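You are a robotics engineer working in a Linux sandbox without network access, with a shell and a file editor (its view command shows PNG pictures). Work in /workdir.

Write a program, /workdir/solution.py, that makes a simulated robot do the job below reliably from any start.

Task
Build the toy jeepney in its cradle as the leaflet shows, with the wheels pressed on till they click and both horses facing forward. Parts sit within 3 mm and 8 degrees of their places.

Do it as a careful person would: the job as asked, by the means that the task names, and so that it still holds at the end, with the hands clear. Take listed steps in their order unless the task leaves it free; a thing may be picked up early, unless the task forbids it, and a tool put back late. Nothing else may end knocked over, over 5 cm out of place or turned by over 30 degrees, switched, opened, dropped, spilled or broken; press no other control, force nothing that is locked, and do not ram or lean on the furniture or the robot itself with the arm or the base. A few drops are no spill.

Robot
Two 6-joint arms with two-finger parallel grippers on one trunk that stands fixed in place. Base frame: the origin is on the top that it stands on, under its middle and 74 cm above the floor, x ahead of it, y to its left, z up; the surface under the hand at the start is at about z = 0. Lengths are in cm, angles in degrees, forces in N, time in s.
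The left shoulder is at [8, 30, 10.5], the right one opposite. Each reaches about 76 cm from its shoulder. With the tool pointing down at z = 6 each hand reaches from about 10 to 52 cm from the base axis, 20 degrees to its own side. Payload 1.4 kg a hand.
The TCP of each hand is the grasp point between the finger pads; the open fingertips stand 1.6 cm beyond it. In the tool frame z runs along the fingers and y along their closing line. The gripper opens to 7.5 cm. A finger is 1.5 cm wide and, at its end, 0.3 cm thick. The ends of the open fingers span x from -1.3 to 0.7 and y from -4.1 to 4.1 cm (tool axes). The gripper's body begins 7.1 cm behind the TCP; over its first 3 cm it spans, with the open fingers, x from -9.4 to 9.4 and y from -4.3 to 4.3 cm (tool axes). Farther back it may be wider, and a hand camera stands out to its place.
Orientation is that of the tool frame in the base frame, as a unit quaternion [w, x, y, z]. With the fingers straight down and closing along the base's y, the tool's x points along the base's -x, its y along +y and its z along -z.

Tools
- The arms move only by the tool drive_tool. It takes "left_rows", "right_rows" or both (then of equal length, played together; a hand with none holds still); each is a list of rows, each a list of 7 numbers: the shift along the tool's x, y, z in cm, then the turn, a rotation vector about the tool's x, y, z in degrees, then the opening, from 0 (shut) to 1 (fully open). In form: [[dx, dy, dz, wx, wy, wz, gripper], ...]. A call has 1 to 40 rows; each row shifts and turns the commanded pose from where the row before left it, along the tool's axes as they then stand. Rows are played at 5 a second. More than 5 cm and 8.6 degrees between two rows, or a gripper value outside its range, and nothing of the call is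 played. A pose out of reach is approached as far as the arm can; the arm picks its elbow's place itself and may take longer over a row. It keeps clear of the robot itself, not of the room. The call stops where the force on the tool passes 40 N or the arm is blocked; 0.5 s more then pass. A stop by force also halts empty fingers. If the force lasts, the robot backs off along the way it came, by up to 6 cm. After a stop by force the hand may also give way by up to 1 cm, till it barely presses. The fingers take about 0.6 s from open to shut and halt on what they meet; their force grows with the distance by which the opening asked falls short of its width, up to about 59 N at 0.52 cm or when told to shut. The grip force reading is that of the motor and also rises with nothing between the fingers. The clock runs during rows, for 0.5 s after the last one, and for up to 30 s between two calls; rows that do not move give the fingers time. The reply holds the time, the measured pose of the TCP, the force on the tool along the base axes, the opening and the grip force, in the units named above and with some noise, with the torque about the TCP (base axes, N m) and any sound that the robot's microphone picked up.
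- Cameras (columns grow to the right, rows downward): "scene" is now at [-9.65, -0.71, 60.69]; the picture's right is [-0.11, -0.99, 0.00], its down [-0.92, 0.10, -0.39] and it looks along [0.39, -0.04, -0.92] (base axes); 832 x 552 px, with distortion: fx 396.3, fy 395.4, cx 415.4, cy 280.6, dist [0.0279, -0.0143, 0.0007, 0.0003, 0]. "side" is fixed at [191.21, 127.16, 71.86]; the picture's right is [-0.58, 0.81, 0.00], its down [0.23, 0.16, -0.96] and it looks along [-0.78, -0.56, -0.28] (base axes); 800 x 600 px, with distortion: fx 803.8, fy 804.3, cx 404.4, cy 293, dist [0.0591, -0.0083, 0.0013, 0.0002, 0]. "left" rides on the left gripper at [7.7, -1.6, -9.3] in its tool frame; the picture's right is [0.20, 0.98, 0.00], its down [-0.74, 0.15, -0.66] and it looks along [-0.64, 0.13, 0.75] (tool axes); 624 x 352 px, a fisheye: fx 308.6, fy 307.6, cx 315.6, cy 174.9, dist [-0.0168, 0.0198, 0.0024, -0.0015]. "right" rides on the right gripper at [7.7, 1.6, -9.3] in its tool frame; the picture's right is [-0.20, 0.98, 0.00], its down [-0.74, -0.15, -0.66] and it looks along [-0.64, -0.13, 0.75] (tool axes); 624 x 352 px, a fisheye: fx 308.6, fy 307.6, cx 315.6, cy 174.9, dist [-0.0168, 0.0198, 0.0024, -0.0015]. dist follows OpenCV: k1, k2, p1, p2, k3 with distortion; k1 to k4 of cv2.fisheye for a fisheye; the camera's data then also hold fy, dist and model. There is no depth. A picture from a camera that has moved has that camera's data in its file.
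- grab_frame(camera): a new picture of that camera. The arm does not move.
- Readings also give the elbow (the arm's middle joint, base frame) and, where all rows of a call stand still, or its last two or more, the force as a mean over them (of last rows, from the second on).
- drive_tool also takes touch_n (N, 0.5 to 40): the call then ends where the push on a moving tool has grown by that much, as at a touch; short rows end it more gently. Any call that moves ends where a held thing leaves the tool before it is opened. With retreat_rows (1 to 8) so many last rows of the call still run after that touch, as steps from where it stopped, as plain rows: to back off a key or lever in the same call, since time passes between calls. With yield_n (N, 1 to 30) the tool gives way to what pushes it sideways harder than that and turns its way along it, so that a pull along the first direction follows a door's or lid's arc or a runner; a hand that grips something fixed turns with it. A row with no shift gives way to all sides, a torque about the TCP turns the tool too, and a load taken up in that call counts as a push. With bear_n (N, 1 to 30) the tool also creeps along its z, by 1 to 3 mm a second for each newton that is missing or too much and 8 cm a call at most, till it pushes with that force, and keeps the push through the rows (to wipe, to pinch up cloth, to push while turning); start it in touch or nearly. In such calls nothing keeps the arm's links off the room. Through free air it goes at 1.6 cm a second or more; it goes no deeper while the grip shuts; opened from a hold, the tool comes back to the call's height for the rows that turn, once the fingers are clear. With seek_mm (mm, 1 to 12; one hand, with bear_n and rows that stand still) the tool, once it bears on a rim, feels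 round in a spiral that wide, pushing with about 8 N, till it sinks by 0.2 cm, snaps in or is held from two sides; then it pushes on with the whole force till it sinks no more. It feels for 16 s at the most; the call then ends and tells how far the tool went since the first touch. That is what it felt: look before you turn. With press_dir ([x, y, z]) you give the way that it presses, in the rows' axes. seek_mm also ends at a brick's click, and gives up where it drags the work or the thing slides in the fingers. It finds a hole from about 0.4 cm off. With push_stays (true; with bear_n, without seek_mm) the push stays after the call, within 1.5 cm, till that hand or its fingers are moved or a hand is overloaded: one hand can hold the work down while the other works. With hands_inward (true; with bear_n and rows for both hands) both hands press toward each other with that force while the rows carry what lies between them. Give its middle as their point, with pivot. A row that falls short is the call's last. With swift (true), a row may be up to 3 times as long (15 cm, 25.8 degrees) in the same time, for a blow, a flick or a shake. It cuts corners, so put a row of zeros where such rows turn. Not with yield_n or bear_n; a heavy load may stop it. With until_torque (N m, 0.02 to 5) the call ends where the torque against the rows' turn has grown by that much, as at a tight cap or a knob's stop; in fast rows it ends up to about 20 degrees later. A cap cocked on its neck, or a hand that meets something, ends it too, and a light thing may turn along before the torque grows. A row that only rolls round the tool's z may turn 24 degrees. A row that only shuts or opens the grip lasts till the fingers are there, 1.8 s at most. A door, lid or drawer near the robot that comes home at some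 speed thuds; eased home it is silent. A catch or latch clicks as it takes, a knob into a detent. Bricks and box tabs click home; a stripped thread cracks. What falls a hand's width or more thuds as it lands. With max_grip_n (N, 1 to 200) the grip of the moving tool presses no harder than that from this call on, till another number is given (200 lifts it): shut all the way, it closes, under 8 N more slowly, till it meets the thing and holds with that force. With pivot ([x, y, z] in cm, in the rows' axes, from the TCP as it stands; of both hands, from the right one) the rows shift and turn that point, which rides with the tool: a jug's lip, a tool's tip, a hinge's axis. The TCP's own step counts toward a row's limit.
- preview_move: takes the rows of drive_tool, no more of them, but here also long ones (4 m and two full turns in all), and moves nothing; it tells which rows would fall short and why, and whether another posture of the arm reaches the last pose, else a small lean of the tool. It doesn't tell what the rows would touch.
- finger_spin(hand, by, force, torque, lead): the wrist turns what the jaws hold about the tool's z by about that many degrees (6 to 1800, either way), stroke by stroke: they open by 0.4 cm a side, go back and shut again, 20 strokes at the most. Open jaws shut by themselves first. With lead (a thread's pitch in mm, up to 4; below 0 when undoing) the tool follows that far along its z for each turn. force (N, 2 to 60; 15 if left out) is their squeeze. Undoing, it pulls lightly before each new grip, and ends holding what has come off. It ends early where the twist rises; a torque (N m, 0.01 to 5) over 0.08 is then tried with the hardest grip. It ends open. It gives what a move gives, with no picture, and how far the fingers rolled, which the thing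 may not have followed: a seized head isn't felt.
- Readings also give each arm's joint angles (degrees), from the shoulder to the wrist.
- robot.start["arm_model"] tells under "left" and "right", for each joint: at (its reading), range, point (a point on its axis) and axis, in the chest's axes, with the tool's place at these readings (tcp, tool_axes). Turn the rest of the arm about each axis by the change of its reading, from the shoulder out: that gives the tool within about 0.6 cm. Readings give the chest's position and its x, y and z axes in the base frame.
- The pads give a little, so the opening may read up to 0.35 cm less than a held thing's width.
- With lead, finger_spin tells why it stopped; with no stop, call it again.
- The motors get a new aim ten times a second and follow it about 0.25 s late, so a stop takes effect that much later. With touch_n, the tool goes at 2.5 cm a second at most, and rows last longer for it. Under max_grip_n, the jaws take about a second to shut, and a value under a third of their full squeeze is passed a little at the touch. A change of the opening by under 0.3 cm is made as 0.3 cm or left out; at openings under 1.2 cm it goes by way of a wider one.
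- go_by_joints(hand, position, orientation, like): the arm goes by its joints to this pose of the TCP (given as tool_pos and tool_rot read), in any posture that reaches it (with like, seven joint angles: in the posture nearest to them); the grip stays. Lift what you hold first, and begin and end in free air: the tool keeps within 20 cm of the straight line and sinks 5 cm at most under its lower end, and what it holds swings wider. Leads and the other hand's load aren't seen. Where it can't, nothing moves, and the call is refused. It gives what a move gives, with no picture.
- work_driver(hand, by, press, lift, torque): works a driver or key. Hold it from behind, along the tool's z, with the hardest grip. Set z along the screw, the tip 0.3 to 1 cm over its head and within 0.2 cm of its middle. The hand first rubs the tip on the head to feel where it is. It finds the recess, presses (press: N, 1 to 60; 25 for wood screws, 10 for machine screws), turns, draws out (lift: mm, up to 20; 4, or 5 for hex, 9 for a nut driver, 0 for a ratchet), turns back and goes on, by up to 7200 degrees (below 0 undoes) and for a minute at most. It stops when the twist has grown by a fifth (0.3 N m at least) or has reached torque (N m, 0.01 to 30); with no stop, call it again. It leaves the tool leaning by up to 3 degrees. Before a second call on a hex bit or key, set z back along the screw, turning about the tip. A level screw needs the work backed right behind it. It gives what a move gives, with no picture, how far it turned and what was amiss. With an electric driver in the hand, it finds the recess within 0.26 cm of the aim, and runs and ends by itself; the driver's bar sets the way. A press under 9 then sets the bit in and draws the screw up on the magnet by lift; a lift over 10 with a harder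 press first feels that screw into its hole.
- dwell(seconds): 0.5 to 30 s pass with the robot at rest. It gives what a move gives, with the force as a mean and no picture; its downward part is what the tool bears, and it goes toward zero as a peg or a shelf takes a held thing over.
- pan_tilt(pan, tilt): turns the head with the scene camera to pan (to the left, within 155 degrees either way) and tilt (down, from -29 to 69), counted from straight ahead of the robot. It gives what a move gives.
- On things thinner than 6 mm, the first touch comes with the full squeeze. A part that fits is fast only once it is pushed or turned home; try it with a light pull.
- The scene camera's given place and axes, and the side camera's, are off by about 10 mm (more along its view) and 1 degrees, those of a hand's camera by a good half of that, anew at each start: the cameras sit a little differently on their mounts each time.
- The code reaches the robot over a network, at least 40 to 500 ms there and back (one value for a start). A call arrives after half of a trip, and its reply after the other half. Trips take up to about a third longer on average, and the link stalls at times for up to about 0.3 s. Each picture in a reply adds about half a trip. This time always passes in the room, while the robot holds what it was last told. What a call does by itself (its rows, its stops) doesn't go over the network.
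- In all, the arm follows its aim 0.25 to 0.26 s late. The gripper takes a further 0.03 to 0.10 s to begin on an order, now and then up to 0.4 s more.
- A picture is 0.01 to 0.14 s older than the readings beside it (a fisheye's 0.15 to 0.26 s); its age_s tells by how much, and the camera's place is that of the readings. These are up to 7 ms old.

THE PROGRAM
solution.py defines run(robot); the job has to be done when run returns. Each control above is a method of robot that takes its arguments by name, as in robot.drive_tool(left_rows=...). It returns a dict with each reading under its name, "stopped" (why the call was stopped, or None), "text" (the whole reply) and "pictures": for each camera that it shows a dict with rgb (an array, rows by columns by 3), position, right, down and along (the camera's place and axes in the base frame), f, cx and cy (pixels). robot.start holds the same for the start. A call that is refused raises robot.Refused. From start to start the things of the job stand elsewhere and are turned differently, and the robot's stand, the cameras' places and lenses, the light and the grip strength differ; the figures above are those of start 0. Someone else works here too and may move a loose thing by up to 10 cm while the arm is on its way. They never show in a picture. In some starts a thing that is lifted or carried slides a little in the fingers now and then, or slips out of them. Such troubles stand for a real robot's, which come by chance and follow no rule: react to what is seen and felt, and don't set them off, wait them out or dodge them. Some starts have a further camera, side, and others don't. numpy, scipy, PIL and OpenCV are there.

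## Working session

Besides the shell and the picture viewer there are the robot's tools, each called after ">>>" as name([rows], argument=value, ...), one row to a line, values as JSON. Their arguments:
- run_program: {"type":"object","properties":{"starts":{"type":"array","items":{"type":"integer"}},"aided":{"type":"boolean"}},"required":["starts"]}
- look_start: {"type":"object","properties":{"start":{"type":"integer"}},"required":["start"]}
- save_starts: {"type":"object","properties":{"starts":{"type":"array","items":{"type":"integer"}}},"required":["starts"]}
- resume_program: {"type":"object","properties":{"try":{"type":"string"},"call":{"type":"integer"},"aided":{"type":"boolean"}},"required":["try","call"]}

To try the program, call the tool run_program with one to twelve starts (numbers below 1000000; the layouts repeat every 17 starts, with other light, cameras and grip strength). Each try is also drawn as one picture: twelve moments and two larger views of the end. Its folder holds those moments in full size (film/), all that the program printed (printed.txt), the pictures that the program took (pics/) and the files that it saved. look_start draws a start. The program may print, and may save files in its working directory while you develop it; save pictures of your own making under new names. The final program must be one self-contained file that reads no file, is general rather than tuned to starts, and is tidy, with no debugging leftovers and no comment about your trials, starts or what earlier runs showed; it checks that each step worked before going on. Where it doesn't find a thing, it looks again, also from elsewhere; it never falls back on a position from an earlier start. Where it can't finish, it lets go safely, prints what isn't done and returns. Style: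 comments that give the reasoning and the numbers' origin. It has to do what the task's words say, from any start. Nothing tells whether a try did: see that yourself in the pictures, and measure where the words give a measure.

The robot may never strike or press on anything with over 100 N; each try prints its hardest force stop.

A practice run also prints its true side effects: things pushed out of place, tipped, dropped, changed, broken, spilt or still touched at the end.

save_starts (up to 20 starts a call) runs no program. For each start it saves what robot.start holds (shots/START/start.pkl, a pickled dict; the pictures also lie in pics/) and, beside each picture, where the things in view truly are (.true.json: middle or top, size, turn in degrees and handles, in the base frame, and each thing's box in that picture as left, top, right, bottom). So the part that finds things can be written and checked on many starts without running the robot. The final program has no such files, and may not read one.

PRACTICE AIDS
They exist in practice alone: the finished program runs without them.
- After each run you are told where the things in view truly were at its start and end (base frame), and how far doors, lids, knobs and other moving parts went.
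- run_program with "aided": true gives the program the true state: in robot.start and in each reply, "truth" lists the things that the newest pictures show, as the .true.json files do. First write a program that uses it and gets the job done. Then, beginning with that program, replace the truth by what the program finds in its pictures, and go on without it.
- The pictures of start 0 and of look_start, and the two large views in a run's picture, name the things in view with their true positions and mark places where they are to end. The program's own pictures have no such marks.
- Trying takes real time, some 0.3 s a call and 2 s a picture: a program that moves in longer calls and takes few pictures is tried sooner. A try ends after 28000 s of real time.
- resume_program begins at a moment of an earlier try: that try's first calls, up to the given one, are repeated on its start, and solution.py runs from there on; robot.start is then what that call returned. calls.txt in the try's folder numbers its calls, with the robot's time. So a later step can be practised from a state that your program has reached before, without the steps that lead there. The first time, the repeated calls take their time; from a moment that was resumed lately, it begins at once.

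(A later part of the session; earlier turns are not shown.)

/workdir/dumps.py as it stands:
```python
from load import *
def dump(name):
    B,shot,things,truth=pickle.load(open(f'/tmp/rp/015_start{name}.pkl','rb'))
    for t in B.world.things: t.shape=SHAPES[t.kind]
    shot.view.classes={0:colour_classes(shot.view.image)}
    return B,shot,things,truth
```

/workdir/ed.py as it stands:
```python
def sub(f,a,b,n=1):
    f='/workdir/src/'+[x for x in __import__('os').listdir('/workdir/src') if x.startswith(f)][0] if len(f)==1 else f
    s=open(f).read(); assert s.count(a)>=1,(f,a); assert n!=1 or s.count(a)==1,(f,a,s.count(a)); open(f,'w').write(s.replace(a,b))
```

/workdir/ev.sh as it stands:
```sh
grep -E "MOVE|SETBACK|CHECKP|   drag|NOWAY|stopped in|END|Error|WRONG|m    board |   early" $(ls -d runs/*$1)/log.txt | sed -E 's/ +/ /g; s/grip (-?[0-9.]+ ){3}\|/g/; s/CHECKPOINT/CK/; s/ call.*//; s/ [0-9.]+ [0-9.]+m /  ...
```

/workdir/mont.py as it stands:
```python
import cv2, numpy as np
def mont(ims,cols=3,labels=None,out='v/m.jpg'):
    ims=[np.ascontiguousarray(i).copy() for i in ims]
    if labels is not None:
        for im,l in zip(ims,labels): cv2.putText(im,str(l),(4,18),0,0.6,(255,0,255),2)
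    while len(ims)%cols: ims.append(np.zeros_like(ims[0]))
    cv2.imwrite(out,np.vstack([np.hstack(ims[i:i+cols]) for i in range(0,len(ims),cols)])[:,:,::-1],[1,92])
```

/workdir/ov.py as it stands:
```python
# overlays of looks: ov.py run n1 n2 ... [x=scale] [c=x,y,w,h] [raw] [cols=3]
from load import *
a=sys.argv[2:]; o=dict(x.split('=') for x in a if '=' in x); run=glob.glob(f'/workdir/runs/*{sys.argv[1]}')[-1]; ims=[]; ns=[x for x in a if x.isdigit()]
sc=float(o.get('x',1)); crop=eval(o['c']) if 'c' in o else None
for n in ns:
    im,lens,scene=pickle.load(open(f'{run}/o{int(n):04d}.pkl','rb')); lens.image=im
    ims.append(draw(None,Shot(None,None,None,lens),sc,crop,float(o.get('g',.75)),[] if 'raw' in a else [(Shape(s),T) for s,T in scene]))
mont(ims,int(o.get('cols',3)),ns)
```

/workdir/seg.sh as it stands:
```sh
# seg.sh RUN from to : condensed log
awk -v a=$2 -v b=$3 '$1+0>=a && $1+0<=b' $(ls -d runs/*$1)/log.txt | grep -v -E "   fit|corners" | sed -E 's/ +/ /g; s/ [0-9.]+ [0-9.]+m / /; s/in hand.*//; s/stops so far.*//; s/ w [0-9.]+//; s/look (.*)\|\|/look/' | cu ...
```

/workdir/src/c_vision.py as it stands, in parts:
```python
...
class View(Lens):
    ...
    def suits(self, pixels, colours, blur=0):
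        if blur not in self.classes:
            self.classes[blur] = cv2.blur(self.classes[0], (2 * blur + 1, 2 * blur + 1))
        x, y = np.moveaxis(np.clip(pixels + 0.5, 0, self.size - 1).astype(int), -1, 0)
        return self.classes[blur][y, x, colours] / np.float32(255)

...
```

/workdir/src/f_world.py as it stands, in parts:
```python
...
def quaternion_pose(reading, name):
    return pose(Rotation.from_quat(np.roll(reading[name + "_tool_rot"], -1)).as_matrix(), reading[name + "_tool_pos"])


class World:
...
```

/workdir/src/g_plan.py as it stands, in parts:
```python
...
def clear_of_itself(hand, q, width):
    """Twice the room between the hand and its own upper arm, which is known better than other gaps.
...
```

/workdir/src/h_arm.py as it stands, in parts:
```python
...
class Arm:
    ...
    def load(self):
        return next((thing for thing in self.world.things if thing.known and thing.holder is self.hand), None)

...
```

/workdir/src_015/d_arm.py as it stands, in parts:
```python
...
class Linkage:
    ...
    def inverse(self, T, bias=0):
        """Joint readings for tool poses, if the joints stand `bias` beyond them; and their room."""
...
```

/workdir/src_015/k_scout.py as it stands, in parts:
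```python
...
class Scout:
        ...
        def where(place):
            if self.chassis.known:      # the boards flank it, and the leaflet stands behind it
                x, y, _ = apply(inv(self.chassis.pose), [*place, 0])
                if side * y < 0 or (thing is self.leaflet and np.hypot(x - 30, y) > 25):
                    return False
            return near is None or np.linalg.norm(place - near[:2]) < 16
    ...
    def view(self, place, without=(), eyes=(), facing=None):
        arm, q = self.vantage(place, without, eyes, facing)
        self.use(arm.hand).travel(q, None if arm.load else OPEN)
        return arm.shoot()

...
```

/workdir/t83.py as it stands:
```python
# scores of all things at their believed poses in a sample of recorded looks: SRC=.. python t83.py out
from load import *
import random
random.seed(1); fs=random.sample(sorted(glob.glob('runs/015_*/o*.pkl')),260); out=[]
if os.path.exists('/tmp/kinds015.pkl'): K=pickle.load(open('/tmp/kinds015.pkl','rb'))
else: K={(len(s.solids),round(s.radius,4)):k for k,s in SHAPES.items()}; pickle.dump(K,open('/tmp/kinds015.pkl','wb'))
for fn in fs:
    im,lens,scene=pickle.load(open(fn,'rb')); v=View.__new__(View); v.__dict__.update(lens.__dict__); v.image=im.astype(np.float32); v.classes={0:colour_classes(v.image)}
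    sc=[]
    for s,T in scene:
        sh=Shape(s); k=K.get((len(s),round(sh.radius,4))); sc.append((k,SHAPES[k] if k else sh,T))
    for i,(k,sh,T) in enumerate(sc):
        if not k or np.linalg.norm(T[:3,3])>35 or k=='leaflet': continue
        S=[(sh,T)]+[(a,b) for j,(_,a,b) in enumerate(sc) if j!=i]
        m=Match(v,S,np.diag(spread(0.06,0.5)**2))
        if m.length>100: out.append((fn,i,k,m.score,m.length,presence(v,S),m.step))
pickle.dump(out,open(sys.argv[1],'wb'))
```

```bash
cd /workdir; export OMP_NUM_THREADS=1 OPENBLAS_NUM_THREADS=1; python - <<'EOF'
from ed import sub
sub('c', '''    return np.mean((view.suits(pixels, own) > np.maximum(view.suits(pixels, behind) - 0.1, 0.3))[use]) if use.sum() >= 60 else 0.5
''', '''    rival = view.suits(pixels, np.where(behind == TABLE, BARE, behind))
    return np.mean((view.suits(pixels, own) > np.maximum(rival - 0.1, 0.3))[use]) if use.sum() >= 60 else 0.5
''')
EOF
python t82.py 101_204 101_335 87_187 87_212 87_221 88_174 95_182 | grep -v "^  "
SRC=src_015 python -c "
from load import *
pickle.dump({(len(s.solids),round(s.radius,4)):k for k,s in SHAPES.items()},open('/tmp/kinds015.pkl','wb'))"
(SRC=src_015 timeout 550 python t83.py /tmp/s_old.pkl &  timeout 550 python t83.py /tmp/s_new.pkl; wait); python - <<'EOF'
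import pickle,numpy as np
a={x[:2]:x for x in pickle.load(open('/tmp/s_old.pkl','rb'))}; b={x[:2]:x for x in pickle.load(open('/tmp/s_new.pkl','rb'))}
for k in sorted({x[2] for x in a.values()}):
    c=[(a[i][3],b[i][3],a[i][5],b[i][5],a[i][4],b[i][4],np.linalg.norm(a[i][6][:3]),np.linalg.norm(b[i][6][:3])) for i in a if i in b and a[i][2]==k]; c=np.array(c)
    if len(c): print(k,len(c),'score p10/50 old',np.percentile(c[:,0],[10,50]).round(2),'new',np.percentile(c[:,1],[10,50]).round(2),'pres<.5',(c[:,2]<.5).mean().round(2),(c[:,3]<.5).mean().round(2),'len',c[:,4:6].mean(0).round(),'step',np.median(c[:,6:8],0).round(3))
EOF
```

```text
101_204 bench score 0.26 sur 0.7 len 609 presence 0.50
101_335 bench score 0.21 sur 2.4 len 242 presence 0.70
87_187 bench score 0.22 sur 2.4 len 504 presence 0.50
87_212 bench score 0.09 sur 2.6 len 170 presence 0.71
87_221 bench score 0.21 sur 2.9 len 250 presence 0.41
88_174 bench score 0.07 sur 0.8 len 359 presence 0.50
95_182 bench score 0.00 sur 0.0 len 322 presence 0.00
bench 115 score p10/50 old [0.18 0.59] new [0.36 0.7 ] pres<.5 0.11 0.09 len [325. 326.] step [0.019 0.021]
bonnet 97 score p10/50 old [0.51 0.66] new [0.51 0.66] pres<.5 0.0 0.0 len [529. 529.] step [0.023 0.023]
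chassis 140 score p10/50 old [0.35 0.49] new [0.37 0.5 ] pres<.5 0.0 0.0 len [481. 472.] step [0.021 0.021]
horse 1 score p10/50 old [0.38 0.38] new [0.46 0.46] pres<.5 0.0 0.0 len [104. 103.] step [0.062 0.063]
panel 150 score p10/50 old [0.24 0.55] new [0.36 0.58] pres<.5 0.2 0.03 len [579. 426.] step [0.028 0.032]
right board 219 score p10/50 old [0.54 0.76] new [0.55 0.76] pres<.5 0.0 0.0 len [465. 465.] step [0.02  0.021]
roof 105 score p10/50 old [0.51 0.67] new [0.51 0.68] pres<.5 0.0 0.0 len [1026. 1026.] step [0.021 0.021]
sign 48 score p10/50 old [0.55 0.81] new [0.72 0.87] pres<.5 0.04 0.0 len [175. 175.] step [0.018 0.02 ]
wheel 198 score p10/50 old [0.46 0.68] new [0.46 0.68] pres<.5 0.02 0.02 len [252. 252.] step [0.028 0.028]
windscreen 78 score p10/50 old [0.38 0.57] new [0.38 0.56] pres<.5 0.03 0.03 len [230. 232.] step [0.032 0.031]
```

```bash
cd /workdir; for r in 85 89 93 94 95 97 98 99 100; do echo "== $r"; bash ev.sh 015_start$r | sed -E 's/\[14\].*//; s/ [0-9]+ (wheel|bench|windscreen|bonnet|panel|roof|sign|horse) [LR] [0-3]\.[0-9] >(chassis|roof|bonnet);//g; s/ [0-9]+ early [^;]*;//g; s/(drag [0-9.]+)[^;]*;/\1;/g' | cut -c1-1100; done
```

```text
== 85
[0][1] 51 ! the wheel sits in the fingers otherwise than planned; 51 wheel L 7.7 sk 126 -127 1 >left board; 62 wheel L 5.4 >chassis;[2][3][4][5] 154 bench L 6.0 sk 16 0 -3 >chassis;[6] 181 ! the L board is not where it was; 192 board 0.08 ;[7][8] 235 sign R 5.1 >table; 287 ! the panel does not sit right; 325 ! the panel was not found; 367 ! the panel was not found; 407 ! the panel was not found;END real 4632.739615678787 cpu 327.793697534;
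== 89
[0][1][2][3] 87 sign L 5.9 sk 0 1 -5 >table;[4][5] 149 bench L 10.9 >table;[6] 201 board 1.60 ;[7] 212 bonnet L 5.1 sk 5 0 9 >chassis;[8][9] 253 panel L 2.5 sk -8 0 3 >chassis;[10][11][12][13] 351 horse L 6.3 >bonnet;
== 93
[0][1] 46 wheel L 7.6 >left board;[2][3][4] 124 bench L 9.9 >table;[5] 171 bench L 8.1 sk -2 -0 -4 >chassis; 181 ! the bench sits in the fingers otherwise than planned; 181 bench L 7.4 sk 1 150 -0 >table;[6] 213 windscreen L 4.8 sk -7 0 -4 >chassis; 220 board 5.30 3.51 -25.00 0.00 3.86 -25.00 10.00 4.19 0.00 10.00;[7] 234 bonnet L 4.7 sk -5 0 -9 >chassis;[8] 253 horse L 12.8 sk 6 0 -5 >table; 259 horse L 9.0 sk 0 140 0 >table;[9][10][11][12][13]
== 94
[0][1] 41 bench L 5.3 >table;[2][3][4][5] 160 bench L 5.7 sk -8 0 3 >chassis; 170 ! the bench sits in the fingers otherwise than planned; 170 bench L 7.1 sk 0 157 -1 >table;[6] 208 board 1.09 ;[7] 221 drag 7.29; 234 bonnet L 5.5 >chassis;[8][9][10] 319 roof R 5.5 >table; 368 ! the roof does not sit right;[11][12] 471 ! the horse does not go into its place; 474 horse L 4.1 sk 1 174 -0 >bonnet; 511 ! the horse does not go into its place; 514 horse L 6.2 sk 2 174 0 >R board;NOWAY L [90.14 2.59 71.49 80.84 -0.21 0.43] [-46.48 12.28 107.49 55.04 -0.67 -19.28] clear; 516 ! the arm was stopped; 516 horse L 6.2 sk 2 174 0 >R board;NOWAY L [-58.98 -12.81 108.8 80.17 3.86 -2.08] [-46.04 38.32 63.3 76.88 -7.86 71.02] clear;NOWAY L [-58.98 -12.81 108.8 80.17 3.86 -2.08] [-46.04 38.32 63.3 76.88 -7.86 71.02] clear; 516 ! no free way; 516 horse L 8.2 sk 2 174 0 >table; 529 ! the horse does not sit right; 563 ! the horse was not found; 599 ! the horse was not found; 633 ! the horse was not found;END real 6593.128993272781 cpu 503.487034443;
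== 95
[0][1][2][3] 99 sign L 5.0 >table;[4] 139 bench L 4.7 sk 8 0 -3 >chassis; 148 ! the bench sits in the fingers otherwise than planned; 148 bench L 6.0 sk -1 160 -0 >table;[5] 180 bench L 5.5 sk 8 0 -3 >chassis; 182 ! the bench is not where it was; 198 ! the bench sits in the fingers otherwise than planned; 198 bench L 5.9 sk -0 160 -0 >table;[6] 240 board 0.21 ;[7] 304 ! the bonnet does not go into its place; 307 bonnet L 4.1 sk 1 170 -0 >chassis; 347 ! the bonnet does not go into its place; 352 bonnet L 5.2 sk 1 170 -0 >table;NOWAY L [133.98 4.13 68.5 82.78 1.08 0.47] [-93.12 33.82 77.72 65.47 -9.9 72.21] clear [ 0;NOWAY L [133.98 4.13 68.5 82.78 1.08 0.47] [-93.12 33.82 77.72 65.47 -9.9 72.21] clear [ 0; 352 ! no free way; 352 bonnet L 5.2 sk 1 170 -0 >table;NOWAY L [133.98 4.13 68.5 82.78 1.08 0.47] [-46.82 36.16 74.68 62.11 7.11 -48.86] clear [ ;NOWAY L [133.98 4.13 68.5 82.78 1.08 0.47] [-46.82 36.16 74.68 62.11 7.11 -48.86] clear [ ; 352 ! no free way; 352 bonnet L 5.2 sk 1 170 -0 >table;NOWAY L [133.98 4.13 68.5 82.78 1.08 0.47] [-87.47 30. 83.73 65.31 9.73 -89.86] clear [ 0.;N
== 97
[0][1][2] 98 ! the arm was stopped; 98 wheel L 4.8 sk 127 -127 1 >chassis; 103 ! the arm was stopped; 103 wheel L 6.5 sk 127 -127 0 >left board; 114 wheel L 5.6 >chassis; 124 ! the arm was stopped; 124 wheel L 6.4 sk -111 111 -30 >left board; 135 wheel L 4.5 >chassis; 161 ! the arm was stopped; 161 wheel L 6.5 sk -101 102 -43 >left board; 162 ! the arm was stopped; 162 wheel L 6.5 sk -101 102 -43 >left board; 172 wheel L 9.7 >R board; 192 wheel L 4.3 >chassis; 201 ! the arm was stopped; 201 wheel L 6.6 sk -83 73 -53 >R board; 212 wheel R 4.5 >chassis;[3][4][5][6] 300 board 0.00 ;[7] 312 bonnet L 5.1 sk -0 -0 10 >chassis; 322 ! the bonnet sits in the fingers otherwise than planned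; 322 bonnet L 5.9 sk 1 180 -0 >table; 346 ! the arm was stopped; 346 bonnet L 5.7 sk -0 170 -1 >chassis; 351 ! the arm was stopped; 351 bonnet L 5.8 sk -0 170 -1 >table; 360 bonnet L 5.7 >chassis; 368 ! the bonnet sits in the fingers otherwise than planned; 368 bonnet L 6.0 sk 1 170 0 >table; 378 bonnet R 6.0 >table; 400 bonnet R 5.9 >table; 420 bonnet R 5.9 >table; 438 bonnet R 5.9 >table; 458 bonnet R 5.9 
== 98
[0][1][2][3][4] 102 bonnet L 7.0 >table; 123 drag 8.28; 134 bench L 12.9 sk 15 0 5 >table;[5] 177 bench L 8.1 sk -15 0 5 >chassis; 189 ! the bench sits in the fingers otherwise than planned; 189 bench L 6.9 sk -177 -1 30 >table;[6] 227 board 0.65 ;[7][8][9] 280 panel L 2.5 sk -8 0 3 >chassis;[10][11] 334 sign L 22.1 >table; 353 sign L 12.5 >roof;[12][13]
== 99
[0][1][2][3][4] 144 drag 8.14; 155 bench L 8.4 sk 15 0 -5 >chassis; 203 ! the bench does not go into its place; 203 bench L 6.5 sk -1 158 -2 >table;[5][6] 263 board 0.78 ;[7] 274 bonnet L 5.7 sk 0 -0 -20 >chassis; 282 ! the fingers did not close on the bonnet; 282 bonnet L 6.4 sk 0 -0 -10 >chassis; 291 ! the bonnet sits in the fingers otherwise than planned; 291 bonnet L 5.1 sk -2 -180 -1 >table;[8][9][10] 418 ! the roof does not sit right;[11] 442 sign R 2.5 sk -2 0 -10 >roof;[12] 464 horse L 4.9 sk -15 0 5 >bonnet;[13] 487 horse L 2.7 sk 8 0 -3 >bonnet;
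== 100
[0][1][2][3][4][5] 123 bench L 11.4 sk 13 -0 15 >table;[6] 173 board 1.09 ;[7] 184 bonnet L 12.0 sk 15 -0 13 >table;[8][9][10] 275 roof R 5.5 >table;NOWAY L [135.03 1.59 75.34 77.91 -0.02 -0.31] [-82.98 28.39 79.58 70.35 -20.97 87.44] clea;[11][12][13] 364 horse L 4.4 >bonnet; 371 ! out of reach; 371 horse L 5.8 sk 0 150 0 >bonnet;
```

```bash
cd /workdir; grep -A4 NOWAY runs/015_start95/log.txt | head -8 | cut -c1-300; echo; grep -A4 NOWAY runs/015_start100/log.txt | head -6 | cut -c1-300;  grep -A4 NOWAY runs/015_start94/log.txt | head -12 | cut -c1-300; grep -A3 NOWAY runs/015_start101/log.txt | head -6 | cut -c1-300; cat src/g_plan.py
```

```text
NOWAY left [133.98   4.13  68.5   82.78   1.08   0.47] [-93.12  33.82  77.72  65.47  -9.9   72.21] clear [ 0.17 -3.16] room [ 5.22 21.32] 
 exits [  1.18   0.43   4.     1.39   4.     4.     0.78   4.    -0.87  -6.06 -10.09] [-3.28 -3.17 -2.44 -3.26 -4.02 -3.71 -3.77 -3.58 -4.64 -0.84 -0.39] [-16.02  52.4   25.86] [  4.37 -11.5    4.24]
NOWAY left [133.98   4.13  68.5   82.78   1.08   0.47] [-93.12  33.82  77.72  65.47  -9.9   72.21] clear [ 0.17 -3.16] room [ 5.22 21.32] 
 exits [  1.18   0.43   4.     1.39   4.     4.     0.78   4.    -0.87  -6.06 -10.09] [-3.28 -3.17 -2.44 -3.26 -4.02 -3.71 -3.77 -3.58 -4.64 -0.84 -0.39] [-16.02  52.4   25.86] [  4.37 -11.5    4.24]
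 352  708.5  55.3m    SETBACK no free way
 352  708.5  55.4m MOVE bonnet left cost 5.2 grip -2.52 0.00 2.96 | 1.0 170.0 -0.2 skew 1 170 -0 to table
NOWAY left [133.98   4.13  68.5   82.78   1.08   0.47] [-46.82  36.16  74.68  62.11   7.11 -48.86] clear [ 0.17 -8.39] room [ 5.22 20.31] 
 exits [  1.18   0.43   4.     1.39   4.     4.     0.78   4.    -0.87  -6.06 -10.09] [-8.42 -8.78 -8.37 -9.   -8.48 -8.76 -8.51 -8.43 -6.4  -4.03 -2.23] [-16.02  52.4   25.86] [33.58 -1.99  4.23]

NOWAY left [135.03   1.59  75.34  77.91  -0.02  -0.31] [-82.98  28.39  79.58  70.35 -20.97  87.44] clear [4.   0.25] room [10.09 17.65] 
 exits [4. 4. 4. 4. 4. 4. 4. 4. 4. 4. 4.] [-1.01  0.07 -2.11  0.8  -1.73  2.84 -1.63 -3.01  4.    4.    4.  ] [-16.32  52.84  24.35] [  8.68 -10.03   7.18]
 298  535.8  43.5m l rows 40  lag -0.03 -0.03 -0.24 | 0.0 0.3 0.1 F 0 0 -0 w 5.09  
 299  540.0  43.6m l rows 18  lag -0.30 -0.13 0.08 | 0.7 -0.7 -0.5 F -1 5 -1 w 5.09  
 300  540.0  43.6m   look hand 0.91/0.3/683, roof 0.69/3.0/1057 || true 1.0 -41.3 1.5 yaw -123 err 0.22 -0.16 -0.11
NOWAY left [90.14  2.59 71.49 80.84 -0.21  0.43] [-46.48  12.28 107.49  55.04  -0.67 -19.28] clear [ 4.   -9.19] room [ 7.16 31.24] 
 exits [4. 4. 4. 4. 4. 4. 4. 4. 4. 4. 4.] [-9.06 -8.75 -9.35 -7.55 -7.72 -7.58 -9.3  -7.94 -5.66  0.99 -0.26] [ 5.48 61.39 25.28] [25.06  7.29  5.12]
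   near ['right board'] ['4.00 ball 0/124', '0.79 ball 99/124']
 515 1139.5  86.4m l rows 40  lag -0.02 0.09 1.01 | -0.3 0.4 0.2 F 2 -2 3 w 0.5  
 516 1140.6  86.5m l rows 35  lag 0.00 0.00 0.00 | 0.0 0.0 0.0 F 2 -1 2 w 0.5  
--
NOWAY left [-58.98 -12.81 108.8   80.17   3.86  -2.08] [-46.04  38.32  63.3   76.88  -7.86  71.02] clear [-4.22 -4.84] room [ 7.83 11.12] 
 exits [-2.79 -2.88 -1.08 -1.17 -0.11  3.45 -1.42 -0.1  -5.62  2.87  1.17] [-4.72 -5.55 -5.58 -4.28 -7.66 -3.39 -4.98 -7.67 -6.96  0.62 -0.76] [16.01 14.93 15.58] [36.45  0.37  7.75]
NOWAY left [-58.98 -12.81 108.8   80.17   3.86  -2.08] [-46.04  38.32  63.3   76.88  -7.86  71.02] clear [-4.22 -4.84] room [ 7.83 11.12] 
 exits [-2.79 -2.88 -1.08 -1.17 -0.11  3.45 -1.42 -0.1  -5.62  2.87  1.17] [-4.72 -5.55 -5.58 -4.28 -7.66 -3.39 -4.98 -7.67 -6.96  0.62 -0.76] [16.01 14.93 15.58] [36.45  0.37  7.75]
 516 1140.6  87.2m    SETBACK no free way
 516 1140.6  87.4m MOVE horse left cost 8.2 grip 0.15 0.01 2.86 | 1.7 174.4 0.0 skew 2 174 0 to table
NOWAY left [-99.8  -47.34 142.68  47.52  -4.45 -98.88] [ -93.21   15.51   83.73   43.87   -1.   -104.63] clear [2.97 2.77] room [19.12 13.37] 
 exits [ 3.29  3.15  3.29  3.13  3.29  3.2   3.01  2.94 -2.41 -1.    4.  ] [ 3.27  3.39  4.    3.17  4.    1.04  2.88  1.38 -1.53  2.48  4.  ] [-3.19  9.55 12.35] [ -1.55 -18.5   17.81]
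 537 1372.3  83.4m l rows 18  lag -0.36 -0.02 -0.41 | 0.0 0.6 -0.2 F -1 5 -2 w 7.5  
 538 1372.3  83.4m   look hand 0.73/0.4/762 


# ----------------------------------------------------------------------------------------------
# Room to move. The arm is a set of balls, and paths are sought among postures that keep clear.
# ----------------------------------------------------------------------------------------------
FAR = 4.0                           # clearances beyond this are of no interest
FOLDS = np.array([(0, 85, 78), (-20, 90, 80), (-37, 104, 82)]) * DEG     # shoulder, elbow, pitch; the hand is high
RANDOM = np.random.default_rng(0)
# The leaflet stands at the table's back edge; the wall rises there.
# Till the leaflet is found, all the room behind the jeepney is shunned.
WALL_BEHIND = Shape([box(11, 60, -150, 150, 0, 100, ANY)])
BEHIND_JEEPNEY = Shape([prism([(17, 0), (60, 0), (60, 28), (31, 28)], 1, -32, 26, ANY), box(37, 60, -150, 150, 0, 100, ANY)])


def finger_section(z):
    """The back edge (x) and the inner and outer faces (y) of the hull round a finger."""
    return [np.interp(-z, (-1.6, 6.0), ends) for ends in ((-0.8, -9.8), (0, 0.2), (0.29, 2.4))]


@functools.lru_cache(maxsize=64)
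def hand_balls(width, camera_side):
    """Rows of (x, y, z, radius) in the tool frame. The farther from the tips, the more to spare."""
    balls = []
    for z in (1.45, 1.05, 0.6, 0.1, -0.5, -1.2, -2.0, -3.0, -4.1, -5.4):
        back, inner, outer = finger_section(z)
        r = (outer - inner) / 2
        balls += [(x, s * (width / 2 + inner + r), z, r + 0.04 * (1.45 - z)) for s in SIDES
                  for x in np.linspace(back + 1.8 * r, 0.54 - r, 3 if z > -2.5 else 4)]
    slides = max(4.3, width / 2 + 2.6) - 1.2
    balls += [(x, y, -7.2, 1.7) for x in (-8.6, -5.9, -3.2, -0.5) for y in np.linspace(-slides, slides, 4)]
    balls += [(x, y, -8.6, 1.8) for x in (-8.1, -0.5) for y in (-3.1, 0, 3.1)]
    balls += [(-4.4, 0, z, 3.6) for z in (-11, -14, -17, -20)]
    balls += [(x, camera_side * (x + 1.5) / 5.8, -12.1 + 0.23 * x, 1.0) for x in (0.5, 2.3, 4.1, 5.9)]
    return np.array(balls + [(8.4, camera_side * 1.7, -10.2, 1.7), (8.9, camera_side * 1.8, -11.2, 1.9)])


def arm_balls(hand, q, width, load=None):
    """Centres (postures x balls x 3) and radii of the whole arm; `load` is points in the tool frame."""
    T, joints, swing_axis = hand.links.forward(q + hand.bias(hand.q))
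    balls = hand_balls(round(width, 1), np.sign(hand.camera.local[1, 3]))
    if load is not None:
        balls = np.vstack([balls, np.c_[load, np.zeros(len(load))]])
    centres = [balls[:, :3] @ T[:, :3, :3].transpose(0, 2, 1) + T[:, None, :3, 3],
               joints[:, 3:] + np.array([4, 7.5])[:, None] * swing_axis[:, None]]
    for link, shares in enumerate([(0.6, 0.8, 1), (0.2, 0.4, 0.6, 0.8, 1)]):
        centres.append(joints[:, link, None] + np.array(shares)[:, None] * np.diff(joints, axis=1)[:, link, None])
    return apply(twist(hand.errors[12:18]), np.concatenate(centres, 1)), np.r_[balls[:, 3], 3.8, 3.8, [5.0] * 8]


def clear_of_itself(hand, q, width):
    """Twice the room between the hand and its own upper arm, which is known better than other gaps.
    The camera touches that arm 3.7 cm from its axis; the robot halts the gripper 4.9 cm from it."""
    T, joints, _ = hand.links.forward(q)
    balls = hand_balls(round(width, 1), np.sign(hand.camera.local[1, 3]))
    P = balls[:, :3] @ T[:, :3, :3].transpose(0, 2, 1) + (T[:, :3, 3] - joints[:, 0])[:, None]
    axis = unit(joints[:, 1] - joints[:, 0])[:, None]
    away = np.linalg.norm(P - axis * np.clip((P * axis).sum(2, keepdims=True), 0, UPPER_ARM), axis=2)
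    return 2 * (away - balls[:, 3] - np.r_[np.full(len(balls) - 6, 5.3), [4.0] * 6]).min(1)


def gaps(P, radii, bodies):
    """How far balls stay from the bodies."""
    gap = np.full(len(P), FAR)
    lo, hi = P.min(0) - FAR - radii.max(), P.max(0) + FAR + radii.max()
    for shape, T in bodies:
        centre = apply(T, shape.centre)
        if (centre + shape.radius < lo).any() or (centre - shape.radius > hi).any():
            continue
        local = apply(inv(T), P)
        outside = np.abs(local - shape.centre) - (shape.hi.max(0) - shape.centre)
        near = np.flatnonzero(np.maximum(np.maximum(outside[:, 0], outside[:, 1]), outside[:, 2]) - radii < gap)
        for part in np.array_split(near, len(near) // 4000 + 1):
            gap[part] = np.minimum(gap[part], shape.distance(local[part]) - radii[part])
    return gap


class Space:
    """Where one arm may go at this opening, with the thing that it holds, among the other things."""

    def __init__(self, world, hand, width, without=(), other_parked=False):
        held = [t for t in world.things if t.known and t.chain[0].holder is hand and t.chain[0] not in without]
        self.hand, self.width = hand, width
        self.load = np.vstack([apply(inv(hand.pose) @ t.pose, t.shape.skin) for t in held]) if held else None
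        self.bodies = world.obstacles([*without, *held])
        self.bodies += [(shape, t.pose) for kind, shape in (("leaflet", WALL_BEHIND), ("chassis", BEHIND_JEEPNEY))
                        for t in world.things if t.placed and t.kind == kind][:1]
        other = next(h for h in world.hands.values() if h is not hand)
        centres, radii = arm_balls(other, (other.parking if other_parked else other.q)[None], OPEN)
        self.other = cKDTree(centres[0, radii > 0.9])

    def clearance(self, q):
        centres, radii = arm_balls(self.hand, np.atleast_2d(q), self.width, self.load)
        gap = gaps(centres.reshape(-1, 3), np.tile(radii, len(centres)), self.bodies).reshape(len(centres), -1)
        big = radii > 0.9
        to_other = self.other.query(centres[:, big], distance_upper_bound=15)[0] - radii[big] - 7
        return np.c_[gap, to_other, centres[..., 2] - radii, clear_of_itself(self.hand, q, self.width)].min(1)

    def postures_near(self, poses):
        """Postures for the poses; a joint that would pass its limit stays short of it."""
        links = self.hand.links
        return np.clip(self.hand.postures(np.array(poses))[0], links.low + 0.04, links.high - 0.04)

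    def exits(self, q):
        """Postures through which to leave q: raised, drawn back along the fingers, or folded up."""
        T = self.hand.pose_at(q)
        inward = unit((self.hand.links.foot - T[:3, 3]) * (1, 1, 0))
        poses = [shift(up * UP + back * inward) @ T for up in (2.5, 6, 11) for back in (0, up / 2)]
        poses += [T @ shift(0, 0, -back) for back in (4, 9)]
        return [*self.postures_near(poses), *(np.r_[q[0], fold, 0, q[5]] for fold in FOLDS)]

    def side_exits(self, q):
        """More of them: raised to any side, or folded up with the hand rolled."""
        sides = [(np.cos(a), np.sin(a), 2) for a in np.arange(0, 360, 60) * DEG]
        poses = [shift(np.multiply(side, far)) @ self.hand.pose_at(q) for side in sides for far in (1.2, 3.5)]
        return [*self.postures_near(poses), *(np.r_[q[0], fold, 0, roll * DEG] for fold in FOLDS for roll in (-90, 0, 90))]

    def route(self, start, goal, margin):
        """Postures close together from start to goal, and their clearances; None if there is no way.
        Near either end, the margin shrinks to what that end has."""
        ends = np.array([start, goal])
        at_ends, places = self.clearance(ends), self.hand.links.forward(ends)[0][:, :3, 3]

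        @functools.lru_cache(maxsize=None)
        def leg(i, j):
            q = np.linspace(nodes[i], nodes[j], int(cost[i, j] / 1.5) + 2)
            away = np.linalg.norm(self.hand.links.forward(q)[0][:, None, :3, 3] - places, axis=2)
            need = np.minimum(margin, (at_ends - 0.1 + 0.2 * away).min(1))
            if self.hand.links.room(q).min() < min(0, self.hand.links.room(ends).min()) - 0.01:
                return None
            if (self.clearance(q[::4]) < need[::4]).any():
                return None
            clear = self.clearance(q)
            return (q, clear) if (clear >= need).all() else None

        nodes = ends
        for exits in (self.exits, self.side_exits, lambda q: np.repeat(self.exits(q), 3, 0) + RANDOM.normal(0, 0.3, (33, 6))):
            more = np.vstack([exits(q) for q in ends])
            more = more[(self.hand.links.room(more) > 0.02) & (self.clearance(more) > min(margin, at_ends.min() - 0.1))]
            nodes = np.vstack([nodes, more])
            leg.cache_clear()
            cost = np.linalg.norm((nodes[:, None] - nodes) * (45, 45, 35, 25, 20, 15), axis=2) + 2
            while True:
                total, before = dijkstra(cost, indices=1, return_predecessors=True)
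                if np.isinf(total[0]):
                    break
                i, legs = 0, []
                while i != 1 and leg(i, before[i]):
                    legs.append(leg(i, before[i]))
                    i = before[i]
                if i == 1:
                    return [np.concatenate(part) for part in zip(*legs)]
                cost[i, before[i]] = cost[before[i], i] = np.inf
        return None
```

```bash
cd /workdir; bash seg.sh 015_start95 255 308 150 | grep -E "look|peck|hover|seated|MOVE|SETB|grip" | cut -c1-120 | head -50
```

```text
 255 look true -9.3 38.4 2.0 yaw 112 err -0.16 -0.18 -0.01
 257 look true -9.3 38.4 2.0 yaw 112 err -0.16 -0.18 -0.02
 260 gripped 5.54 of 5.46 off 0.05 -0.07 0.17 | -0.0 0.1 0.1
 262 look true -9.2 38.6 3.3 yaw 113 err -0.27 -0.25 0.03
 264 look true -8.9 0.2 9.6 yaw 0 err -0.13 -0.13 -0.04
 266 look true -8.8 0.1 8.1 yaw -1 err -0.17 -0.07 -0.10
 267 hover -0.02 0.05 1.13 | -0.0 0.2 0.0 
 268 peck 0.03 0.02 0.71 | 0.0 -0.2 -0.0 aim 0.00 0.00 0.00 
 269 seated 0.04 0.02 0.71 | 0.0 -0.2 -0.0 
 273 hover -0.11 -0.10 1.07 | -0.1 0.2 -0.0 
 274 peck -0.07 -0.14 0.90 | -0.1 0.0 0.1 aim -0.14 -0.05 -0.00 
 275 peck -0.15 0.01 0.85 | -0.1 0.2 0.4 aim -0.14 0.05 -0.00 
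 277 look true -8.4 0.1 8.4 yaw 0 err -0.21 -0.02 -0.05
 278 hover 0.17 0.14 1.12 | -0.0 -0.0 0.2 
 279 peck 0.17 0.11 0.72 | 0.2 -0.3 -0.1 aim 0.21 0.08 0.00 
 280 peck 0.16 -0.09 0.75 | 0.0 -0.1 -0.2 aim 0.15 -0.11 0.00 
 281 peck -0.11 0.27 0.73 | 0.3 0.0 -0.2 aim -0.05 0.24 0.00 
 283 look true -8.6 -0.1 8.1 yaw -1 err -0.11 -0.05 -0.05
 286 hover 0.02 -0.27 1.07 | -0.1 0.3 0.1 
 287 peck 0.08 -0.27 0.82 | 0.1 -0.1 0.1 aim 0.06 -0.25 -0.00 
 288 peck -0.29 -0.02 0.86 | 0.2 0.0 0.3 aim -0.33 -0.09 -0.00 
 289 peck 0.00 0.20 0.76 | 0.1 0.3 0.1 aim 0.05 0.15 0.00 
 291 look true -8.9 0.3 8.4 yaw -1 err -0.13 -0.05 -0.05
 293 hover -0.23 0.17 1.08 | -0.1 -0.1 -0.1 
 294 peck -0.29 0.19 0.77 | -0.1 -0.1 -0.0 aim -0.28 0.19 -0.00 
 295 peck 0.30 -0.01 0.87 | -0.3 -0.1 -0.3 aim 0.27 0.12 0.00 
 296 peck 0.28 0.16 0.85 | -0.2 -0.1 -0.0 aim 0.21 0.22 0.00 
 298 look true -8.9 0.1 8.4 yaw -1 err -0.18 -0.04 -0.09
 300 hover -0.41 0.01 1.09 | -0.1 0.3 0.0 
 301 peck -0.31 0.09 0.83 | -0.1 0.2 0.1 aim -0.34 -0.00 -0.00 
 302 peck -0.28 -0.36 0.95 | -0.2 0.2 0.0 aim -0.21 -0.22 -0.00 
 303 peck -0.08 -0.15 0.91 | 0.2 -0.2 0.1 aim -0.16 -0.19 -0.00 
 304 SETBACK the bonnet does not go into its place
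 307 look true -4.4 0.1 7.9 yaw -1 err -0.05 0.00 -0.09
 307 MOVE bonnet left cost 4.1 grip -2.52 0.01 2.95 | 1.2 170.1 -0.1 skew 1 170 -0 to chassis
```

```bash
cd /workdir; export OMP_NUM_THREADS=1 OPENBLAS_NUM_THREADS=1; SRC=src_015 python ov.py 015_start95 264 266 277 291 307 318 cols=3 x=2 c=160,0,312,220; bash seg.sh 015_start95 307 348 150 | grep -E "look|peck|seated|MOVE|SETB|grip" | cut -c1-100 | head -40; sed -n 40,104p src/b_kit.py
```

```text
 307 look true -4.4 0.1 7.9 yaw -1 err -0.05 0.00 -0.09
 307 MOVE bonnet left cost 4.1 grip -2.52 0.01 2.95 | 1.2 170.1 -0.1 skew 1 170 -0 to chassis
 309 look true -8.8 0.3 12.3 yaw -1 err -0.22 -0.14 -0.04
 311 look true -8.6 0.2 8.1 yaw -1 err -0.18 -0.10 -0.02
 313 peck 0.05 -0.09 0.82 | 0.3 -0.1 0.1 aim 0.00 0.00 0.00 
 314 peck 0.00 0.10 0.82 | 0.0 0.2 0.2 aim -0.06 0.04 0.00 
 315 peck 0.04 0.20 0.91 | 0.8 -0.3 0.6 aim -0.18 -0.03 -0.00 
 317 look true -8.7 0.7 8.3 yaw 0 err -0.14 -0.11 -0.06
 321 peck -0.06 0.16 1.07 | 0.4 -0.2 0.0 aim -0.18 -0.03 -0.00 
 322 peck -0.19 -0.33 1.10 | -0.6 0.0 -0.6 aim -0.15 -0.06 -0.00 
 323 peck -0.31 -0.56 1.07 | -1.6 0.2 -0.4 aim -0.15 -0.06 -0.00 
 325 look true -8.9 0.1 8.6 yaw 0 err -0.18 -0.09 -0.03
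 329 peck -0.26 -0.36 1.01 | -1.1 -0.0 -0.1 aim -0.15 -0.06 -0.00 
 330 peck -0.28 -0.19 1.04 | -0.7 0.1 0.1 aim -0.06 -0.01 -0.00 
 331 peck -0.26 -0.19 0.87 | -0.3 0.3 -0.5 aim -0.06 -0.01 -0.00 
 333 look true -9.0 0.2 8.4 yaw -1 err -0.16 -0.03 -0.11
 337 peck -0.04 -0.10 0.90 | -0.2 -0.2 0.3 aim -0.05 -0.01 -0.00 
 338 peck -0.03 0.01 1.01 | -0.0 -0.6 0.5 aim -0.24 -0.02 -0.00 
 339 peck -0.06 0.07 1.01 | 0.3 -0.6 0.3 aim -0.24 -0.01 -0.00 
 341 look true -8.8 0.5 8.5 yaw 0 err -0.18 -0.08 -0.09
 344 peck -0.19 -0.05 0.90 | -0.4 -0.1 -0.1 aim -0.26 0.01 -0.00 
 345 peck -0.14 -0.16 0.86 | -0.3 0.7 -0.7 aim 0.24 0.02 0.00 
 346 peck -0.13 -0.10 0.87 | 0.1 0.5 -0.1 aim 0.24 0.02 0.00 
 347 SETBACK the bonnet does not go into its place


def board_solids(side):
    solids = [box(-12.42, 12.42, -6.43, 6.43, 0, BOARD_TOP, WOOD)]
    for _, T, half in board_slots(side):
        solids += socket(*T[:2, 3], *half, WALL, BOARD_TOP, 1.52, WOOD, WOOD)
    return solids


def bonnet_solids():
    solids = [box(-3.47, 3.57, -2.73, 2.73, 0, 3.31, RED), box(-3.63, -3.47, -1.49, 1.49, 0.53, 2.9, ANY)]
    for s in SIDES:
        solids += [box(-2.86, 2.71, s * 2.73, s * 5.59, 0.78, 1.02, YELLOW),
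                   rod((s * 2.16, 2.2), 0.47, 0, -3.75, -3.47, CHROME)]
        solids += socket(-1.79, s * 1.6, 1.02, 0.51, 0.2, 3.31, 4.0, RED)
    return solids


def roof_solids():
    solids = [box(-8.94, 8.94, -4.29, 4.29, 0.54, 1.16, BLUE), box(-2.54, 5.3, -1.96, 1.96, 1.16, 2.87, WOOD)]
    solids += [box(x - 0.14, x + 0.14, -1.98, 1.98, 1.16, 2.89, BLACK) for x in (-0.81, 3.64)]
    solids += socket(-7.08, 0, 0.47, 2.73, WALL, 1.16, 1.74, BLUE)
    for s in SIDES:
        solids += [box(-8.59, 9.0, s * 4.04, s * 4.3, 0, 0.54, YELLOW),
                   box(-5.65, 8.29, s * 3.83, s * 4.17, 1.16, 1.62, mirroring(BLUE, CHROME))]
    return solids


def panel_solids():
    painted = [DECAL, CHROME, DECAL, CHROME, CHROME, CHROME]        # on the broad faces only
    bands = [(0, 0.8, CHROME), (0.8, 2.55, painted), (2.55, 3.18, CHROME), (5.47, 6.17, YELLOW)]
    return [box(-7.46, 7.46, -0.33, 0.33, *band) for band in bands] + \
           [box(x - 0.25, x + 0.25, -0.33, 0.33, 3.18, 5.47, CHROME) for x in (-7.21, -3.6, 0, 3.6, 7.21)]


def windscreen_solids():
    return [box(-0.33, 0.33, -3.03, 3.03, 0, 3.61, RED), box(-0.33, 0.33, -3.03, 3.03, 5.65, 6.15, RED),
            box(-0.1, 0.1, -2.7, 2.7, 3.61, 5.65, ANY)] + \
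           [box(-0.33, 0.33, y - 0.18, y + 0.18, 3.61, 5.65, CHROME) for y in (-2.85, 0, 2.85)]


def wheel_solids():
    shoulders = [rod((0, 0), 2.18, 1, s * 0.5, s * 0.67, BLACK, 1.92, 24) for s in SIDES]
    return [rod((0, 0), 2.18, 1, -0.5, 0.5, BLACK, sides=24), *shoulders,
            rod((0, 0), 1.33, 1, 0.67, 0.7, YELLOW, sides=16), rod((0, 0), 0.79, 1, 0.7, 0.73, CHROME)]


def horse_solids():
    outlines = [[(-1.05, 0.55), (-0.6, 0.55), (-0.6, 1.4), (-1.05, 1.4)],      # forelegs
                [(0.5, 0.55), (0.9, 0.55), (0.9, 1.4), (0.5, 1.4)],            # hind legs
                [(-1.05, 1.4), (0.9, 1.4), (0.9, 2.35), (-1.05, 2.35)],        # body
                [(-1.05, 2.35), (-0.3, 2.35), (-0.9, 3.52), (-1.12, 2.8)],     # neck
                [(-1.7, 2.9), (-1.45, 2.6), (-1.12, 2.8), (-0.9, 3.52)],       # head
                [(0.9, 1.8), (1.38, 1.25), (1.42, 1.55), (0.9, 2.25)]]         # tail
    return [box(-0.9, 0.9, -0.38, 0.38, 0, 0.55, CHROME)] + [prism(o, 1, -0.29, 0.29, CHROME) for o in outlines]


SHAPES = {kind: Shape(solids) for kind, solids in {
    "chassis": chassis_solids(), "left board": board_solids(1), "right board": board_solids(-1),
    "bonnet": bonnet_solids(), "roof": roof_solids(), "panel": panel_solids(),
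    "windscreen": windscreen_solids(), "horse": horse_solids(), "wheel": wheel_solids(),
    "bench": [box(-4.97, 4.97, -0.78, 0.78, 0, 1.23, WOOD), box(-4.91, 4.91, -0.74, 0.74, 1.23, 2.12, GREEN)],
    "sign": [box(-0.33, 0.33, -2.56, 2.56, 0, 2.59, CREAM)],
    "leaflet": [prism([(-9.65, 0), (9.65, 0), (5.6, 26.5), (5.3, 26.5)], 1, -21, 21, PAPER)],
}.items()}Traceback (most recent call last):
  File "/workdir/ov.py", line 6, in <module>
    im,lens,scene=pickle.load(open(f'{run}/o{int(n):04d}.pkl','rb')); lens.image=im
                              ~~~~^^^^^^^^^^^^^^^^^^^^^^^^^^^^^^^^^
FileNotFoundError: [Errno 2] No such file or directory: '/workdir/runs/015_start95/o0318.pkl'
```

View /workdir/v/m.jpg

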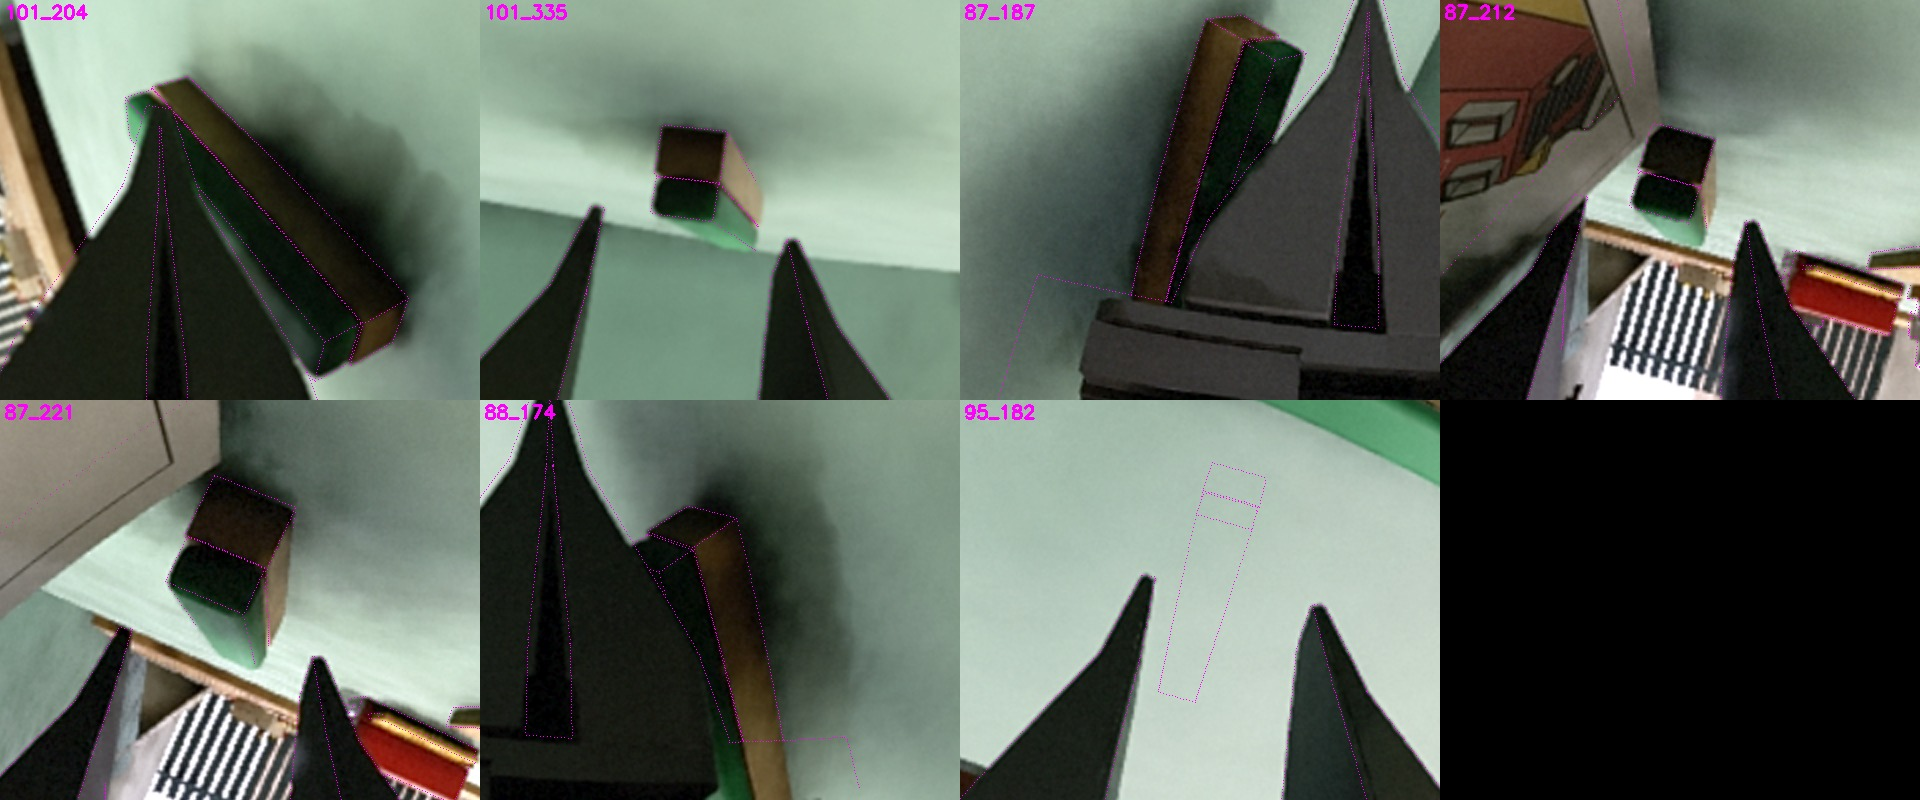

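```bash
cd /workdir; export OMP_NUM_THREADS=1 OPENBLAS_NUM_THREADS=1; SRC=src_015 python ov.py 015_start95 264 266 277 291 307 317 cols=3; python - <<'EOF'
from load import *
f=open('runs/015_start95/rec.pkl','rb'); st=pickle.load(f)[2]; W=World(st); h=W.hands['left']
for n in range(1,347):
    k,a,r=pickle.load(f)
    if n in (265,267,268,274,275,279,287,313,315,321,323,329,338):
        q=h.links.inverse(quaternion_pose(r,'left'))[0][0]; print(n,(q/DEG).round(),clear_of_itself(h,q[None],5.5).round(2)/2,r['left_ft_force'])
EOF
```

```text
265 [ 18. -27. 132.  66.  -3.  16.] [-0.14] [-0.7, 0.7, 0.5]
267 [ 18. -27. 132.  66.  -3.  16.] [-0.1] [1.7, 0.3, -0.1]
268 [ 18. -27. 133.  64.  -3.  16.] [-0.33] [0.8, 0.6, 1.3]
274 [ 18. -27. 133.  65.  -3.  16.] [-0.34] [-0.5, 0.0, 0.7]
275 [ 18. -27. 133.  65.  -3.  16.] [-0.34] [2.5, 0.2, 0.0]
279 [ 18. -27. 133.  64.  -3.  16.] [-0.23] [2.4, 0.8, 8.4]
287 [ 17. -27. 133.  65.  -2.  15.] [-0.37] [2.0, 1.0, -0.2]
313 [ 17. -27. 133.  65.  -2.  15.] [-0.34] [-0.9, 3.9, 4.5]
315 [ 18. -27. 133.  65.  -2.  15.] [-0.29] [0.5, 1.7, 3.6]
321 [ 18. -27. 133.  65.  -3.  16.] [-0.21] [3.5, 7.8, 0.1]
323 [ 18. -27. 133.  67.  -4.  16.] [-0.38] [0.5, 6.9, 2.5]
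329 [ 18. -28. 133.  66.  -4.  16.] [-0.43] [1.4, 1.2, 4.1]
338 [ 19. -28. 133.  65.  -3.  16.] [-0.33] [-0.2, 1.3, 2.9]
```

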